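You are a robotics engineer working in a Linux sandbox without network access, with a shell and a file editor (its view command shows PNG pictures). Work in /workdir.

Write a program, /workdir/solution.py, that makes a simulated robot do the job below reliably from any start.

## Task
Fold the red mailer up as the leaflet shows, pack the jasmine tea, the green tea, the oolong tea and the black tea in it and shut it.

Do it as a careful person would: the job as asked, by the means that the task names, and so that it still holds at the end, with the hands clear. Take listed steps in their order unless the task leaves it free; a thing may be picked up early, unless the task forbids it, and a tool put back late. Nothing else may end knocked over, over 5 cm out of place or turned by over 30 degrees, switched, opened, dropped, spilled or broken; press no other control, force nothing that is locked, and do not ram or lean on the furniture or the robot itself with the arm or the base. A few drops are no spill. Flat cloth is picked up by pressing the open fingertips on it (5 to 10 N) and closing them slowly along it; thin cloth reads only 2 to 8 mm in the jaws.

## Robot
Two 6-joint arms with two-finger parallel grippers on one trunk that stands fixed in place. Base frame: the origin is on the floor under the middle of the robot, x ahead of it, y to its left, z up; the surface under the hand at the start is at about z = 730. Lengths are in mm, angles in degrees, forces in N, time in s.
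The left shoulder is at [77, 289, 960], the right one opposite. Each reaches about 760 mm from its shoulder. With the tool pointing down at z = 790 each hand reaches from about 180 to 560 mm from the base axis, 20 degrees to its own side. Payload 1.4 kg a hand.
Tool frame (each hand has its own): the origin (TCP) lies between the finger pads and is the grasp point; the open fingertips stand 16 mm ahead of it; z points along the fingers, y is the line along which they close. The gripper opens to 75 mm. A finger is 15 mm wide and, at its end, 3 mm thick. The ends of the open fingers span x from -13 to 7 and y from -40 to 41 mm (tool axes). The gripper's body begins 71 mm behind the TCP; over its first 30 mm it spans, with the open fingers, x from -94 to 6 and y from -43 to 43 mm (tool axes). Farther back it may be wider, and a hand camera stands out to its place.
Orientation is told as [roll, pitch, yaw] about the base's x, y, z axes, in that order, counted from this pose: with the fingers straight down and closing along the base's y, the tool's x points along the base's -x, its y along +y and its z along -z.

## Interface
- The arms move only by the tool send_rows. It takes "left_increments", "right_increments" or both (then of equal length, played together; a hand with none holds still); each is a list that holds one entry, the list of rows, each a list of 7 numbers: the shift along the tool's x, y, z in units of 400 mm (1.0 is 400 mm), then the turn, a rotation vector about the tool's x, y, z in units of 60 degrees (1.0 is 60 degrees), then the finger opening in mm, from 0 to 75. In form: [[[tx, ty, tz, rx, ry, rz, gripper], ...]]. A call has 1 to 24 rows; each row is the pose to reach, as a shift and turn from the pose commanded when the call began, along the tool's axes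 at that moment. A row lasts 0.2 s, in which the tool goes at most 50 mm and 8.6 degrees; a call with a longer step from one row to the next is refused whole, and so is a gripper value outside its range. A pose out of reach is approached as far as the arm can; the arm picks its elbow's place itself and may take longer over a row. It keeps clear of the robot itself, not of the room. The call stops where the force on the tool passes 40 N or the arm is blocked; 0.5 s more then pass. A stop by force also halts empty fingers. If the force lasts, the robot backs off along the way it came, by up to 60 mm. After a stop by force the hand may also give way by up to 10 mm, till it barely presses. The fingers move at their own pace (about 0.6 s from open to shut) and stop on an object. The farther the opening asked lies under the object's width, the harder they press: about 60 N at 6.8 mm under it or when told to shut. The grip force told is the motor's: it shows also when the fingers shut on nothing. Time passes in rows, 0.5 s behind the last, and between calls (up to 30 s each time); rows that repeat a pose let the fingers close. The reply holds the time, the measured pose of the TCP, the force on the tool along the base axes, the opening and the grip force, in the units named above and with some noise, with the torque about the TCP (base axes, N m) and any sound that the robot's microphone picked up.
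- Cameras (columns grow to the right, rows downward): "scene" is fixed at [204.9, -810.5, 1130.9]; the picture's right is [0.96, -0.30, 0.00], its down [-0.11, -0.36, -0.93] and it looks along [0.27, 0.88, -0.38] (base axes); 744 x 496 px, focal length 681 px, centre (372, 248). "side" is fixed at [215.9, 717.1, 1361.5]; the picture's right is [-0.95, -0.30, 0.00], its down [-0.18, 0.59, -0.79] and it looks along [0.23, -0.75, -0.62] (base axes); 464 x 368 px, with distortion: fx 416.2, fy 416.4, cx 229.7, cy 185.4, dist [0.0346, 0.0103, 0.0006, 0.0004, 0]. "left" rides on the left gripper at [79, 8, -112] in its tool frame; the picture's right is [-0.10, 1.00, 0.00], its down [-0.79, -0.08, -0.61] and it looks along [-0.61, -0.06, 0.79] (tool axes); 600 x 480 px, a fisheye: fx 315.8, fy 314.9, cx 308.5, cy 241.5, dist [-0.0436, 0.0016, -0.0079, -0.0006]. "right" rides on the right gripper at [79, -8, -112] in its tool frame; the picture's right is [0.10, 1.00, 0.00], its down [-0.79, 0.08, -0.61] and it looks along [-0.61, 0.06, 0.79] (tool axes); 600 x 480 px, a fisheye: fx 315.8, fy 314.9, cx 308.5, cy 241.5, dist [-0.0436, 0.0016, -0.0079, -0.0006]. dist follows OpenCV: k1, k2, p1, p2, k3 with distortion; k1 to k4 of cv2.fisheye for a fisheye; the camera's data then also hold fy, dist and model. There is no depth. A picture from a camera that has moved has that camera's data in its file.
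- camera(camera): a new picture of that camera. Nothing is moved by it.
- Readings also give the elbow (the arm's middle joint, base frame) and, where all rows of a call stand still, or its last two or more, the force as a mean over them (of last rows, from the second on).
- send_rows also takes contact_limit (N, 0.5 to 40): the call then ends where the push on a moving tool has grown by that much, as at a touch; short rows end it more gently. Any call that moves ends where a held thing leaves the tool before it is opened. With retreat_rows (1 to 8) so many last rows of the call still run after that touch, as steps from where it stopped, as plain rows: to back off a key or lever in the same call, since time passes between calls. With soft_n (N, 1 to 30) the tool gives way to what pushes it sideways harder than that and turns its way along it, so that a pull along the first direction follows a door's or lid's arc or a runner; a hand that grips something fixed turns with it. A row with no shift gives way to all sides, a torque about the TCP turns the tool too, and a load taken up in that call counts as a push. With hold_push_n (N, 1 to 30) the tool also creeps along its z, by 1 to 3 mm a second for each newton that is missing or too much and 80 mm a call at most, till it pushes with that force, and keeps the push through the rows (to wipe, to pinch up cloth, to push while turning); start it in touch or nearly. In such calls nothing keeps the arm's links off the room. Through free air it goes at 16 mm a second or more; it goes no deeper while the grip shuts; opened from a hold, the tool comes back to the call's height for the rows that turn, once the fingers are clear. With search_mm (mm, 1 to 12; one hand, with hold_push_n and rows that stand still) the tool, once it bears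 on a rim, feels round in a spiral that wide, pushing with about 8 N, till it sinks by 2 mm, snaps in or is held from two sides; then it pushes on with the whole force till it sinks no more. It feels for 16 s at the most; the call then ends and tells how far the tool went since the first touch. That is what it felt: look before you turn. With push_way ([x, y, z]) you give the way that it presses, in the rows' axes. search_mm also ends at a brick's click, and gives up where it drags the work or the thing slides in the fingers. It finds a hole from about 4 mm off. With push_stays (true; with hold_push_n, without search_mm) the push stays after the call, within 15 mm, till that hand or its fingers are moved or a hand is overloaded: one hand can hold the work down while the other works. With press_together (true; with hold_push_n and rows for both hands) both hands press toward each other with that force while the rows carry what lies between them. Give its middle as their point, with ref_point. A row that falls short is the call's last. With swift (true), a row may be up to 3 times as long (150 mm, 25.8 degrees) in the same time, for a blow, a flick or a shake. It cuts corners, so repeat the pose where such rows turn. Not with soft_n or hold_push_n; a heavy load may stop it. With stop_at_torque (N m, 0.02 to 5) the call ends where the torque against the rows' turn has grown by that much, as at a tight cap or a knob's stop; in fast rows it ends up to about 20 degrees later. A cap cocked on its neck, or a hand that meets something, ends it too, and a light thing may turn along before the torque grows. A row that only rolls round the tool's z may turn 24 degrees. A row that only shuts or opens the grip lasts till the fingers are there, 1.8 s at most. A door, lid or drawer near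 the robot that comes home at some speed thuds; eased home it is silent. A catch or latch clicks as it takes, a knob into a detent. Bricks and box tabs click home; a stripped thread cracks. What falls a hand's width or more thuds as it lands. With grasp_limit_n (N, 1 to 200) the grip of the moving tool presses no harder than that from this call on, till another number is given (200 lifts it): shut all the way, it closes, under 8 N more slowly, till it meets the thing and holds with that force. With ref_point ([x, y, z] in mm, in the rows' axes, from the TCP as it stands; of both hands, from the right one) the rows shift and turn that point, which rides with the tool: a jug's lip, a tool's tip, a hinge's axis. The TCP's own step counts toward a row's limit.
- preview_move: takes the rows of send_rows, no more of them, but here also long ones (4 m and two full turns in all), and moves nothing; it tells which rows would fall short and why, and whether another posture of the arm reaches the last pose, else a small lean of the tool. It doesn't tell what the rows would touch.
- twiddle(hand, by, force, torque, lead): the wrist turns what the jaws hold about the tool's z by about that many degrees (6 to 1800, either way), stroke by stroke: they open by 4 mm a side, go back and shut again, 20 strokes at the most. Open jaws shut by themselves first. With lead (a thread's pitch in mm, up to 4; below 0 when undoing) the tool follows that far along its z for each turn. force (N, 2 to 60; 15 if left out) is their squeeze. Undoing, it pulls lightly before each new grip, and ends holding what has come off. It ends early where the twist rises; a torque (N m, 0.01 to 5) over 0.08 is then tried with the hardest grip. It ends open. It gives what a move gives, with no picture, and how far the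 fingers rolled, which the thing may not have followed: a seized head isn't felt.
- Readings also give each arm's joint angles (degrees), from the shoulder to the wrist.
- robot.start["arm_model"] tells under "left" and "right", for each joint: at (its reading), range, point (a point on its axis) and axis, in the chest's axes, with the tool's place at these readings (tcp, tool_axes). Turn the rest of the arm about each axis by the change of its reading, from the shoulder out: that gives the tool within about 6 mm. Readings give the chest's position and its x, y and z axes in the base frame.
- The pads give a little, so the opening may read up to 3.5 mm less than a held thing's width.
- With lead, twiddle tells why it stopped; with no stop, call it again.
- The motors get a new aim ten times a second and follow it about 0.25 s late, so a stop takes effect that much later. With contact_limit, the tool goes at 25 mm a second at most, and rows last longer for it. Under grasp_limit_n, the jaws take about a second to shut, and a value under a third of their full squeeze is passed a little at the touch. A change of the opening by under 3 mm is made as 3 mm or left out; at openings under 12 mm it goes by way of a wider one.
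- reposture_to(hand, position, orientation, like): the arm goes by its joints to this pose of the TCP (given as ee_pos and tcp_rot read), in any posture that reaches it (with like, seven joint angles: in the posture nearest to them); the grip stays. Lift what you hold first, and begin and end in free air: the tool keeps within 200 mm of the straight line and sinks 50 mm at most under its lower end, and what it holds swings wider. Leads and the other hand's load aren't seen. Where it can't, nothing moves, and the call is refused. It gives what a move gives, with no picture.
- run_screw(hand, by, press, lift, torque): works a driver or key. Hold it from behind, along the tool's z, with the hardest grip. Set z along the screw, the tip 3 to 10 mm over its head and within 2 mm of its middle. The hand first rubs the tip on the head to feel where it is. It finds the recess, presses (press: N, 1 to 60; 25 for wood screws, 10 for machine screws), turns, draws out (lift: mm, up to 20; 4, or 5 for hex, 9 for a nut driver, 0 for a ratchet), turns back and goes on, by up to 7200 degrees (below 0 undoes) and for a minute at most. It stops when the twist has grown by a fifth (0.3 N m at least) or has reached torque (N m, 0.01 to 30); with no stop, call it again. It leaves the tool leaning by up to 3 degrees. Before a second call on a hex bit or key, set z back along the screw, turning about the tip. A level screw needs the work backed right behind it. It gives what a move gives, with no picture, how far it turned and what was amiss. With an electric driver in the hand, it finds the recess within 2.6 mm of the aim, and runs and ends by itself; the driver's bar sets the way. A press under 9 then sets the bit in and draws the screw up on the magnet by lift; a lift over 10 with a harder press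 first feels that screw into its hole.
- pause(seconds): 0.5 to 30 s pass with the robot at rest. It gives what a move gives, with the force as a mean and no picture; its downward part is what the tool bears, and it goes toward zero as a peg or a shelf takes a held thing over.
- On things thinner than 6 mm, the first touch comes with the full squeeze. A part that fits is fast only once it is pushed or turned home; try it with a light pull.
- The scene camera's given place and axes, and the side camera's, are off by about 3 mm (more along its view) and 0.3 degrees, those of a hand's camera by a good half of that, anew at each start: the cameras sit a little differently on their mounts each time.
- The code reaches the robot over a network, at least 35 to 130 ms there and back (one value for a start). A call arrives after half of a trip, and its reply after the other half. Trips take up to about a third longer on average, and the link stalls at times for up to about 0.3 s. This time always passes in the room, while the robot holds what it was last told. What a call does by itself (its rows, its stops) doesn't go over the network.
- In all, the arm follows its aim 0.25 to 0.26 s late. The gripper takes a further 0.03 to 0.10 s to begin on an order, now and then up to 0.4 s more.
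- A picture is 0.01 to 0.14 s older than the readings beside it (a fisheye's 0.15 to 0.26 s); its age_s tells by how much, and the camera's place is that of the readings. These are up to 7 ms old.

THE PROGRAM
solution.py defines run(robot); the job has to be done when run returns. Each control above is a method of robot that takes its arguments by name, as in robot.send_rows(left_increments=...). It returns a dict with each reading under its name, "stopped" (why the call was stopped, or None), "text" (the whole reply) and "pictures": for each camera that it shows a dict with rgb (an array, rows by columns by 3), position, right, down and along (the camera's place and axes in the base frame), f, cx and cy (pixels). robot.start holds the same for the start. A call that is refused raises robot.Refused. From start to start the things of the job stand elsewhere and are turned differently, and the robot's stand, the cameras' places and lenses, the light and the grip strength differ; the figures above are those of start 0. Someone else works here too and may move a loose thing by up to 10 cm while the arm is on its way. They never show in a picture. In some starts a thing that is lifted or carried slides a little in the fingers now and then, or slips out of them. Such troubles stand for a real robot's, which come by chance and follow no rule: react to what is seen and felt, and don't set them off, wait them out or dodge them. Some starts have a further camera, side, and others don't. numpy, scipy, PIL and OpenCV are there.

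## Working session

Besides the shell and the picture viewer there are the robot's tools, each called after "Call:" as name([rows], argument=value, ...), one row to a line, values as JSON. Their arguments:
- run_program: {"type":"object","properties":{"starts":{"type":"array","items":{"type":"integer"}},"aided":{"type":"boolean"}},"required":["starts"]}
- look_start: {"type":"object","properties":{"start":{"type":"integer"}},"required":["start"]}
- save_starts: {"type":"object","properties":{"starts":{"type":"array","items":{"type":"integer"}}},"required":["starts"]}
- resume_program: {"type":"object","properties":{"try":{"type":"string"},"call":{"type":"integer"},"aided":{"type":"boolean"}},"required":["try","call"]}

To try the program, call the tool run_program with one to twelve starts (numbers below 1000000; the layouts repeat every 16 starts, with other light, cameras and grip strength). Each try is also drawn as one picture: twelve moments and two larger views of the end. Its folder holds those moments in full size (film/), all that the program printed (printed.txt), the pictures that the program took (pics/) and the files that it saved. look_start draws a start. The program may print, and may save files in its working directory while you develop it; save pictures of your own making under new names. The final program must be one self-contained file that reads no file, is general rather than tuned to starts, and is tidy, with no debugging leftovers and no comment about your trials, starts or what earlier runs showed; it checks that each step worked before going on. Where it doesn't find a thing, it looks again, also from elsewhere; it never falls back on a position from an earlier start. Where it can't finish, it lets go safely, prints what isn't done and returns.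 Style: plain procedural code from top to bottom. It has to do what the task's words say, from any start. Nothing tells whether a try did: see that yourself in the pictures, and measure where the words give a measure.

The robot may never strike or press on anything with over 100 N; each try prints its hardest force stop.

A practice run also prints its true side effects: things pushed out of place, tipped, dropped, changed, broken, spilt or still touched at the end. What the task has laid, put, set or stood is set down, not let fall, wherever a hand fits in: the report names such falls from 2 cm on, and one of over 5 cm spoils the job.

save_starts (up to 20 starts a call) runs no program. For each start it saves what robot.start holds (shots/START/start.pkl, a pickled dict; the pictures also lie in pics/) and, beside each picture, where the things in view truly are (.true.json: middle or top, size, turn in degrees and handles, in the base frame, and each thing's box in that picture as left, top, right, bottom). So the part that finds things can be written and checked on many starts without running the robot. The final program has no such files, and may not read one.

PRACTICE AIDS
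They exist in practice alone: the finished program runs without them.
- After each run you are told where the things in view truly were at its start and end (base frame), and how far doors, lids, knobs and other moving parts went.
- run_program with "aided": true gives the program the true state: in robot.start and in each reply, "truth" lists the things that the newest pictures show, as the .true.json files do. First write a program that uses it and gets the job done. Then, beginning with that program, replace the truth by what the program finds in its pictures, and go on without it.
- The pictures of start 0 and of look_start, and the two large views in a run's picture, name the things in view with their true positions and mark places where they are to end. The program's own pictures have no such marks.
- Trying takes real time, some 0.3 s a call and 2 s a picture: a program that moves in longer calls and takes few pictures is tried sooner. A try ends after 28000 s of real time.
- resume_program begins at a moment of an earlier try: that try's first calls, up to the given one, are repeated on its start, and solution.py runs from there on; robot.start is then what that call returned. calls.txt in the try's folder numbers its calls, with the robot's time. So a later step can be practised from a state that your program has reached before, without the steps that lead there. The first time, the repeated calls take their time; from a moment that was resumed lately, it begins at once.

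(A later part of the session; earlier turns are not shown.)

```bash
cd /workdir; ls; cat solution.py
```

```text
__pycache__
build.py
core.py
dev.py
dry.py
geo.py
kin0.py
lib0.py
lib1.py
old
pics
runs
shots
solution.py
src
start0
steps.py
tmp
vis0.py
import sys; sys.path.insert(0,'/workdir')
from dev import *
def flap(name,angles,a,hinge,r,p):
    return at([a,-hinge-r,1],turn(X,90)@turn(Y,-p),(2,0,16),s.box@carried(name,angles))
@guarded
def run(robot):
    load(robot,'/workdir/runs/039_start6/c3.pkl')
    s.gauge=rigid([4.5,-.6,0]); s.box=s.gauge@true_box(); s.box=s.box@rigid([0,0,0],turn(Z,.4))
    press(L,(-34,25),attitude(L,65,42),50,22)
    ear=lambda b,g:flap('right back ear',{'back':b,'right back ear':g},92,89,24,-15)
    go(R,backed(ear(0,55),40),gap=30); go(R,ear(0,55),step=15); print(grip(R,30)); show('grip',R)
    follow(R,[ear(a,60) for a in np.linspace(0,70,12)[1:]],hold=2); show('crank',R)
    follow(R,[ear(a,60) for a in (63,56,50)]+[ear(44,52),ear(40,44),ear(38,36),ear(38,28),ear(38,21),ear(38,15)],hold=1); show('down',R)
    go(R,s.arm[R].aim,gap=[22],hold=2); go(R,backed(s.arm[R].aim,45)); look('')
    s.angles={'back':30,'right back ear':24}
    wing=lambda b,l,g:flap('right wing',{'back':b,'lid':l,'right wing':g},178,82,24,-22)
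    travel(R,backed(wing(30,0,25),45,-10),60); look('',R); save('c4')
    go(R,backed(wing(30,0,25),0,-8),step=15); go(R,wing(30,0,25),gap=20); print(grip(R,30)); show('wing',R)
    def z(*A):
        follow(R,[wing(a,-max(0,a-80),28) for a in A],hold=1); show(A[-1],R); look('',R,'scene')
    z(36,42,48,54,60,66,72,80); save('c5'); z(88,96,104); z(112,120,128); z(138,148,158,168)
    z(160,150,140,130,120,110,100,90); go(R,s.arm[R].aim,gap=[50],hold=2); go(R,backed(s.arm[R].aim,50)); look('',R,'scene')
    s.angles={'back':90,'right back ear':20}; save('c6')
```

```bash
cd /workdir; cat src/a_math.py src/b_model.py src/c_arm.py
```

```text
from types import SimpleNamespace

import cv2
import numpy as np
from scipy.optimize import least_squares
from scipy.spatial.transform import Rotation

L, R = 'left', 'right'
HANDS = (L, R)
SIDE = {L: 1, R: -1}
OTHER = {L: R, R: L}
X, Y, Z = np.eye(3)
DOWN = np.diag([-1., 1, -1])
TIP = (2, 0, 16)
inv, norm = np.linalg.inv, np.linalg.norm
s = SimpleNamespace()


class Trouble(Exception):
    """A move could not be made as planned."""


# ---------------------------------------------------------------- poses

def rotm(axis, angle):
    K = np.array([[0, -axis[2], axis[1]], [axis[2], 0, -axis[0]], [-axis[1], axis[0], 0]])
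    return np.eye(3) + np.sin(angle) * K + (1 - np.cos(angle)) * K @ K


def turn(axis, degrees):
    return rotm(axis, np.radians(degrees))


def rotvec(M):
    v = np.array([M[2, 1] - M[1, 2], M[0, 2] - M[2, 0], M[1, 0] - M[0, 1]]) / 2
    n = norm(v)
    return v if n < 1e-9 else v / n * np.arctan2(n, (np.trace(M[:3, :3]) - 1) / 2)


def unrotvec(v):
    n = norm(v)
    return rotm(v / n, n) if n > 1e-12 else np.eye(3)


def rigid(p, rot=np.eye(3)):
    M = np.eye(4)
    M[:3, :3], M[:3, 3] = rot, p
    return M


def twist(x):
    return rigid(x[:3], unrotvec(x[3:]))


def square(rot):
    U, _, V = np.linalg.svd(rot)
    return U @ V


def apply(M, points):
    return np.asarray(points, float) @ M[:3, :3].T + M[:3, 3]


def between(A, B, t):
    return rigid(A[:3, 3] + (B[:3, 3] - A[:3, 3]) * t, A[:3, :3] @ unrotvec(rotvec(A[:3, :3].T @ B[:3, :3]) * t))


def apart(A, B):
    return norm(A[:3, 3] - B[:3, 3]), np.degrees(norm(rotvec(A[:3, :3].T @ B[:3, :3])))


def on_table(x, y, heading):
    return rigid([x, y, s.table], turn(Z, heading))


def heading(M):
    return np.degrees(np.arctan2(M[1, 0], M[0, 0]))


def wrap(degrees, period=360):
    return (degrees + period / 2) % period - period / 2


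def cos(degrees):
    return np.cos(np.radians(degrees))


def sin(degrees):
    return np.sin(np.radians(degrees))


# ---------------------------------------------------------------- the mailer
# Its frame has the origin under the middle of the floor, x toward the lid and z up.
# A panel is (parent, point of its crease, direction away from the crease, outline when flat).

def mailer_panels():
    def whole(half):
        return half + [(u, -v) for u, v in half[::-1]]

    panels = {
        'floor': (None, None, None, whole([(-56, 92), (56, 92)])),
        'front': ('floor', (-56, 0), (-1, 0), whole([(-56, 90), (-114.5, 90), (-114.5, 10), (-111.5, 7), (-104.5, 2)])),
        'back': ('floor', (56, 0), (1, 0), whole([(56, 90), (114.7, 90)])),
        'lid': ('back', (114.7, 0), (1, 0), whole([(114.7, 83.3), (224, 83.3)])),
        'tuck': ('lid', (224, 0), (1, 0), whole([(224, 78.5), (258, 78.5), (265, 77), (272, 72.5), (276, 66), (277.5, 58)]))}
    ear = [(59, 89), (112.5, 89), (111, 116), (97, 141.3), (62, 141.3), (59, 138)]
    wing = [(118.5, 82), (120, 93), (125, 103), (135, 114), (148, 123.5), (163, 132.5), (202.5, 132.5), (218.5, 84), (218.5, 82)]
    for side, g in SIDE.items():
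        for name, parent, crease, outline in (
                ('front ear', 'front', 89, [(-u, v) for u, v in ear]),
                ('back ear', 'back', 89, ear),
                ('outer', 'floor', 92, [(-57, 92), (57, 92), (57, 150.5), (-57, 150.5)]),
                ('top', side + ' outer', 150.5, [(-55, 150.5), (55, 150.5), (55, 156.3), (-55, 156.3)]),
                ('inner', side + ' top', 156.3, [(-53.5, 156.3), (53.5, 156.3), (50.7, 213.3), (-50.7, 213.3)]),
                ('wing', 'lid', 82, wing)):
            panels[f'{side} {name}'] = (parent, (0, g * crease), (0, g), [(u, g * v) for u, v in outline])
    return panels


def flat_maps():
    """Maps of the flat blank, a pixel to the mm: which panel lies there, and how far each panel is."""
    label = np.full((900, 900), 255, np.uint8)
    far = []
    for k, panel in enumerate(PANELS.values()):
        mask = np.zeros((900, 900), np.uint8)
        cv2.fillPoly(mask, [np.int32((np.array(panel[3])[:, ::-1] + 450) * 16)], 1, shift=4)
        label[mask > 0] = k
        far.append(cv2.distanceTransform(1 - mask, cv2.DIST_L2, 5))
    return label, np.array(far)


def rim_points():
    """Points round every panel: panel number, place, outward normal, and whether the card is cut there."""
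    out = []
    for k, panel in enumerate(PANELS.values()):
        A = np.array(panel[3], float)
        B = np.roll(A, -1, 0)
        sense = np.sign((A[:, 0] * B[:, 1] - A[:, 1] * B[:, 0]).sum())
        for a, b in zip(A, B):
            count = int(norm(b - a) / 5)
            n = np.array([b[1] - a[1], a[0] - b[0]]) * sense / norm(b - a)
            for t in (np.arange(count) + .5) / max(count, 1):
                p = a + (b - a) * t
                out.append([k, *p, 1, *n, 0, LABEL[tuple(np.int32(p + n * 1.4 + 450.5))] in (255, k)])
    out = np.array(out)
    return out[:, 0].astype(int), out[:, 1:4], out[:, 4:7], out[:, 7] > 0


PANELS = mailer_panels()
NAMES = list(PANELS)
LABEL, FAR = flat_maps()
RIM_PANEL, RIM_POINT, RIM_NORMAL, RIM_CUT = rim_points()
TEA = np.array([46., 70, 20])


def folded(angles):
    """For each panel the transform from the flat blank to where these crease angles put it."""
    out = {}
    for name, (parent, p, d, _) in PANELS.items():
        out[name] = out[parent] if parent else np.eye(4)
        if parent and angles.get(name):
            rot, p = turn([d[1], -d[0], 0], angles[name]), np.array([*p, 1.])
            out[name] = out[parent] @ rigid(p - rot @ p, rot)
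    return np.array(list(out.values()))


def carried(name, angles):
    return folded(angles)[NAMES.index(name)]


def card_distance(points, folds):
    """Distance from each point (mailer frame) to each panel."""
    q = (points[None] - folds[:, None, :3, 3]) @ folds[:, :3, :3]
    i = np.clip(q[..., :2] + 450.5, 0, 899).astype(int)
    return np.hypot(FAR[np.arange(len(folds))[:, None], i[..., 0], i[..., 1]], q[..., 2] - 1) - 1


# ---------------------------------------------------------------- the arms

JOINTS = [0, 1, 3, 4, 5, 6]
STIFFNESS = np.array([80, 80, 80, 10, 10, 10.])
PLAY = np.radians([.18, 0, 0, 0, .13, .1])
SAG = np.radians([0, 0, .1, .3, .1, 0])
FINGER = np.array([(5.5, 14.5), (-1.5, 14.5), (5, 5), (-10, 5), (4, -5), (-8, -5), (-18, -5), (3, -15), (-12, -15), (-26, -15),
                   (2, -27), (-18, -27), (-38, -27), (0, -39), (-25, -39), (-55, -39), (-2, -51), (-25, -51), (-50, -51),
                   (-75, -48), (-95, -51)])
PALM = np.array([(x, y, -76, 16) for x in (-80, -56, -32, -8) for y in (-30, 0, 30)] + [(-72, 0, -98, 18)]
                + [(-44, 0, z, 31) for z in (-100, -125, -150)] + [(15, 0, -122, 8), (45, 0, -122, 8), (85, 0, -120, 22)])


def read_chain(start, h):
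    m = start['arm_model'][h]
    chest = rigid(np.round(start['chest position']), square(np.array(start['chest axes']).T))
    axes = np.array(m['axis'])[JOINTS] @ chest[:3, :3].T
    return SimpleNamespace(zero=np.radians(m['at'])[JOINTS], points=apply(chest, m['point'])[JOINTS],
                           axes=axes / norm(axes, axis=1)[:, None],
                           tool=chest @ rigid(m['tcp'], square(np.array(m['tool_axes']).T)))


def corrected(chain, offsets, base):
    return SimpleNamespace(zero=chain.zero - offsets, points=apply(base, chain.points),
                           axes=chain.axes @ base[:3, :3].T, tool=base @ chain.tool)


def forward(chain, q):
    """Tool pose, and the places and directions of the joint axes."""
    rot, shift, points, axes = np.eye(3), np.zeros(3), [], []
    for axis, point, angle in zip(chain.axes, chain.points, q - chain.zero):
        axes.append(rot @ axis)
        points.append(rot @ point + shift)
        step = rotm(axis, angle)
        shift = shift + rot @ (point - step @ point)
        rot = rot @ step
    return rigid(shift, rot) @ chain.tool, np.array(points), np.array(axes)


def jacobian(chain, q):
    M, points, axes = forward(chain, q)
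    return M, np.vstack([np.cross(axes, M[:3, 3] - points).T, axes.T])


def inverse(chain, M, q):
    """Joint angles near q for the tool pose M; None where there are none."""
    weight = np.array([1, 1, 1, 200, 200, 200.])
    for _ in range(30):
        F, J = jacobian(chain, q)
        e = np.r_[M[:3, 3] - F[:3, 3], rotvec(M[:3, :3] @ F[:3, :3].T)] * weight
        if np.abs(e).max() < .02:
            return q
        J = J * weight[:, None]
        d = np.linalg.solve(J.T @ J + np.eye(6) * 4, J.T @ e)
        q = q + d * min(1, .4 / np.abs(d).max())
    return None


def gravity(chain, q):
    """Torque (N m) of the arm's weight about each joint."""
    M, P, axes = forward(chain, q)
    centres = np.array([(P[1] + P[2]) / 2, (P[2] + P[3]) / 2, P[4], M[:3] @ [-35, 0, -110, 1]])
    masses = np.array([1.2, 1, .8, 1]) * (np.arange(6)[:, None] <= [1, 2, 3, 5])
    return -np.cross(axes, masses @ centres - masses.sum(1)[:, None] * P)[:, 2] / 102


def spare(a, q):
    """Degrees left to the nearest joint limit."""
    return -99 if q is None else np.degrees(np.minimum(q - a.range[:, 0], a.range[:, 1] - q)).min()


def posture(h, M):
    """Joint angles for the true tool pose M, in the arm's usual posture."""
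    a = s.arm[h]
    wrist = M[:3] @ [-44, 0, -150, 1] - a.read.points[0]
    q = np.radians([0, 35, 95, 45, 90, 0])
    q[0] = -np.arctan2(wrist[1], wrist[0])
    F, _, axes = forward(a.true, q)
    q[5] = np.clip(rotvec(M[:3, :3] @ F[:3, :3].T) @ axes[5], -2, 2)
    return inverse(a.true, M, q)


def hand_balls(gap):
    """Balls (x, y, z, radius) that fill the gripper and its camera, in the tool frame."""
    r = np.minimum((3 + (14.5 - FINGER[:, 1]) * .28) / 2, np.interp(FINGER[:, 0], [-95, -50], [6, 11]))
    rails = [(x, g * max(54 - gap / 2, 30), -78, 8) for x in (-6, -82) for g in (-1, 1)]
    return np.vstack([np.c_[FINGER[:, 0], g * (gap / 2 + r), FINGER[:, 1], r] for g in (-1, 1)] + [PALM, rails])


def arm_balls(chain, q, gap):
    M, P, axes = forward(chain, q)
    hand = hand_balls(gap)
    out = axes[4] * np.sign(axes[4] @ (P[4] - P[5]))
    links = [(*(P[4] + out * k), 31) for k in (-35, -5, 20)] + [(*((P[3] + P[4]) / 2), 35)]
    links += [(*(P[3] + (P[2] - P[3]) * k), 42) for k in np.linspace(0, 1, 6)]
    return np.vstack([np.c_[apply(M, hand[:, :3]), hand[:, 3]], links])


def balls_now(h):
    a = s.arm[h]
    return arm_balls(a.true, a.q, a.gap)


def ball_gap(A, B):
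    return (norm(A[:, None, :3] - B[None, :, :3], axis=2) - A[:, None, 3] - B[None, :, 3]).min()


def room(balls, other, folds):
    """Distances from an arm to the other arm, the robot's stand, the leaflet, the table, the mailer and the teas."""
    p, r = balls[:, :3], balls[:, 3]
    height = p[:, 2] - s.table
    out = {'arm': ball_gap(balls, other) - 10,
           'stand': (np.hypot(np.maximum(p[:, 0] - 170, 0), np.maximum(p[:, 2] - 850, 0)) - r).min(),
           'leaflet': (650 + .4 * height - p[:, 0] - r).min(),
           'table': (height - r).min(),
           'mailer': (card_distance(apply(inv(s.box), p), folds) - r).min()}
    for name, place in s.teas.items():
        out[name] = (norm(np.maximum(np.abs(apply(inv(place), p) - [0, 0, 10]) - TEA / 2, 0), axis=1) - r).min()
    return out


# ---------------------------------------------------------------- talking to the robot

def reading(reply, h):
    rot = Rotation.from_euler('xyz', reply[h + '_tcp_rot'], degrees=True).as_matrix()
    return rigid(reply[h + '_ee_pos'], rot @ DOWN)


def camera_pose(picture):
    return rigid(picture['position'], square(np.stack([picture[k] for k in ('right', 'down', 'along')], 1)))


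def note(reply):
    """Keep the reply, and where the joints truly stand, with their play and sag."""
    s.reply = reply
    s.heard += reply['text'].lower().count('click')
    for h, a in s.arm.items():
        rough = np.radians(reply[h + '_joint angles'])[JOINTS]
        q = inverse(a.read, reading(reply, h), rough)
        q = rough if q is None else q
        a.play = np.clip(a.play - (q - a.motors), -PLAY, PLAY)
        a.motors = q
        a.q = q + a.play + SAG * gravity(a.read, q)


def call(name, **arguments):
    try:
        reply = getattr(s.robot, name)(**arguments)
    except s.robot.Refused as refusal:
        raise Trouble(f'{name} was refused: {refusal}')
    if name != 'camera':
        note(reply)
    return reply


def tool(h):
    return forward(s.arm[h].true, s.arm[h].q)[0]


def tip(h, point=TIP):
    """Where a point of the tool is, in the mailer's frame."""
    return apply(inv(s.box) @ tool(h), point)


def rest(h, lift=0):
    """Drop the push of a hand and make its commanded pose known again."""
    a = s.arm[h]
    M = rigid([0, 0, lift]) @ reading(s.reply, h)
    call('reposture_to', hand=h, position=M[:3, 3].tolist(),
         orientation=Rotation.from_matrix(M[:3, :3] @ DOWN).as_euler('xyz', degrees=True).tolist())
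    a.command, a.aim, a.aim_q, a.force, a.way, a.lost = M, tool(h), a.q, np.zeros(3), np.zeros(6), False


def begin(robot):
    start = robot.start
    s.robot, s.arm, s.heard, s.table, s.angles, s.teas, s.sightings = robot, {}, 0, 730., {}, {}, []
    s.fixed = {c: camera_pose(p) for c, p in start['pictures'].items() if c not in HANDS}
    for h in HANDS:
        chain, mount = read_chain(start, h), inv(reading(start, h)) @ camera_pose(start['pictures'][h])
        s.arm[h] = SimpleNamespace(read=chain, true=chain, range=np.radians(start['arm_model'][h]['range'])[JOINTS],
                                   motors=np.radians(start[h + '_joint angles'])[JOINTS], play=np.zeros(6),
                                   gap=start[h + '_finger_gap'], told_mount=mount, mount=mount)
    note(start)
    for h in HANDS:
        rest(h)


def send(commands, gaps, **options):
    """Play commanded poses (a list for each hand) as rows."""
    rows = {h: [] for h in commands}
    last = {h: s.arm[h].command for h in commands}
    for i in range(len(next(iter(commands.values())))):
        parts = int(max(max(np.divide(apart(last[h], commands[h][i]), (48, 8.3))) for h in commands)) + 1
        for h in commands:
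            rows[h] += [(between(last[h], commands[h][i], (k + 1) / parts), gaps[h][i]) for k in range(parts)]
            last[h] = commands[h][i]
    for i in range(0, len(next(iter(rows.values()))), 24):
        arguments = {}
        for h in commands:
            steps = [(inv(s.arm[h].command) @ M, gap) for M, gap in rows[h][i:i + 24]]
            arguments[h + '_increments'] = [[[*(D[:3, 3] / 400).tolist(), *(np.degrees(rotvec(D)) / 60).tolist(), float(gap)]
                                             for D, gap in steps]]
        reply = call('send_rows', **arguments, **options)
        for h in commands:
            s.arm[h].command, s.arm[h].gap = rows[h][i:i + 24][-1]
        if reply['stopped'] or 'short by' in reply['text']:
            for h in commands:
                s.arm[h].lost = True
            raise Trouble(f"the move ended early: {reply['stopped'] or 'out of reach'}")


def follow(h, path, gaps=None, forces=None, hold=1, **options):
    """Lead the tool through true poses. The commands run ahead by the joints' friction and by the push wanted."""
    a = s.arm[h]
    count = len(path)

    def per_row(value, now):
        value = np.array(now if value is None else value, float)
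        if value.ndim == np.ndim(now):
            value = np.linspace(now, value, count + 1)[1:]
        return list(value) + [value[-1]] * (count + hold - len(value))

    gaps, forces = per_row(gaps, a.gap), per_row(forces, a.force)
    q = a.aim_q
    since, way, commands = q if a.force.any() else a.q, a.way, []
    b = s.arm[OTHER[h]]
    other, other_told = balls_now(OTHER[h]), arm_balls(b.read, b.motors, b.gap)
    for i, (M, gap, force) in enumerate(zip(list(path) + [path[-1]] * hold, gaps, forces)):
        q = inverse(a.true, M, q)
        if q is None:
            raise Trouble(f'the {h} hand cannot reach that far')
        moving = np.abs(q - since) > np.radians(.12)
        way = np.where(moving, np.sign(q - since), way * (.6 if i < count else 1))
        since = np.where(moving, q, since)
        load = gravity(a.true, q)
        friction = np.radians([.4, .35, .3, .9, .95, 1] + np.abs(load) * [0, .1, .11, .25, 1, 0])
        told = q - SAG * load + way * (friction + PLAY) + jacobian(a.true, q)[1][:3].T @ force / 1000 / STIFFNESS
        if spare(a, told) < 1.2:
            raise Trouble(f'the {h} arm is at a joint limit')
        if min(ball_gap(arm_balls(a.true, q, gap), other), ball_gap(arm_balls(a.read, told, gap), other_told)) < 3:
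            raise Trouble('the hands would meet')
        commands.append(forward(a.read, told)[0])
    send({h: commands}, {h: gaps}, **options)
    a.aim, a.aim_q, a.force, a.way = path[-1], q, forces[-1], way


def go(h, *poses, step=30, gap=None, force=None, hold=1, **options):
    """Straight moves through the poses, at most step mm to a row."""
    path, A = [], s.arm[h].aim
    for B in poses:
        count = int(max(np.divide(apart(A, B), (step, 6)))) + 1
        path += [between(A, B, (i + 1) / count) for i in range(count)]
        A = B
    follow(h, path, gap, force, hold, **options)


def backed(M, back=0, up=0):
    """The tool pose M drawn back along the fingers and lifted."""
    return rigid([0, 0, up]) @ M @ rigid([0, 0, -back])


def travel(h, M, gap=None, hold=2):
    """A free move to M by way of the joints, round whatever is known to be in the way."""
    a = s.arm[h]
    gap = a.gap if gap is None else gap
    other, folds = balls_now(OTHER[h]), folded(s.angles)
    first, last = a.aim_q, posture(h, M)
    if spare(a, last) < 3:
        raise Trouble(f'the {h} hand cannot take that pose')

    def free(q):
        return np.array(list(room(arm_balls(a.true, q, max(gap, a.gap)), other, folds).values()))

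    def leg(p, q, step):
        count = int(max(np.divide(apart(forward(a.true, p)[0], forward(a.true, q)[0]), (step, step / 6)).max(),
                        np.degrees(np.abs(q - p).max()) * 6 / step)) + 1
        return list(np.linspace(p, q, count + 1)[1:])

    ends = [(forward(a.true, q)[0], free(q)) for q in (first, last)]

    def passable(p, q):
        for k in leg(p, q, 18)[::-1]:
            here = forward(a.true, k)[0]
            need = np.minimum(20, np.min([gaps - 2 + .1 * apart(end, here)[0] for end, gaps in ends], 0))
            if (free(k) < need).any():
                return False
        return True

    def detours(end):
        poses = [backed(end, back, up) for back, up in ((0, 30), (40, 0), (20, 60), (80, 0), (50, 110), (120, 40), (0, 170))]
        return [q for q in (posture(h, P) for P in poses) if spare(a, q) > 4]

    route = [first, last]
    if not passable(first, last):
        outs = [first] + [q for q in detours(ends[0][0]) if passable(first, q)]
        ins = [last] + [q for q in detours(ends[1][0]) if passable(q, last)]
        pairs = sorted(((p, q) for p in outs for q in ins), key=lambda pq: norm(pq[0] - first) + norm(pq[1] - last))
        route = next(([first, p, q, last] for p, q in pairs if passable(p, q)), None)
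        for height in (900, 970):
            for y in (150, 300, 420):
                via = posture(h, rigid([360, SIDE[h] * y, height], turn(Y, -20) @ DOWN)) if route is None else None
                p = None if via is None else next((p for p in outs if passable(p, via)), None)
                q = None if p is None else next((q for q in ins if passable(via, q)), None)
                route = route if q is None else [first, p, via, q, last]
        if route is None:
            raise Trouble(f'no free way for the {h} hand')
    joints = [k for p, q in zip(route, route[1:]) if p is not q for k in leg(p, q, 40) + [q]]
    follow(h, [forward(a.true, q)[0] for q in joints], gap, np.zeros(3), hold)


def attitude(h, yaw=0, pitch=0, lean=0):
    """Yaw turns the fingers' sloping side inward, pitch points them toward that side, lean points them inward."""
    return turn(Z, -SIDE[h] * yaw) @ turn(Y, -pitch) @ turn(X, -SIDE[h] * lean)


def at(p, rot, point=TIP, frame=None):
    """The tool pose that has the given point of the tool at p of the mailer's frame."""
    rot = rot @ DOWN
    return (s.box if frame is None else frame) @ rigid(np.array(p, float) - rot @ point, rot)


def pointing(azimuth, tilt, spin=0):
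    """The fingers tilted from straight down toward an azimuth, after a spin about the vertical."""
    return turn(Z, azimuth) @ turn(Y, -tilt) @ turn(Z, spin - azimuth)
```

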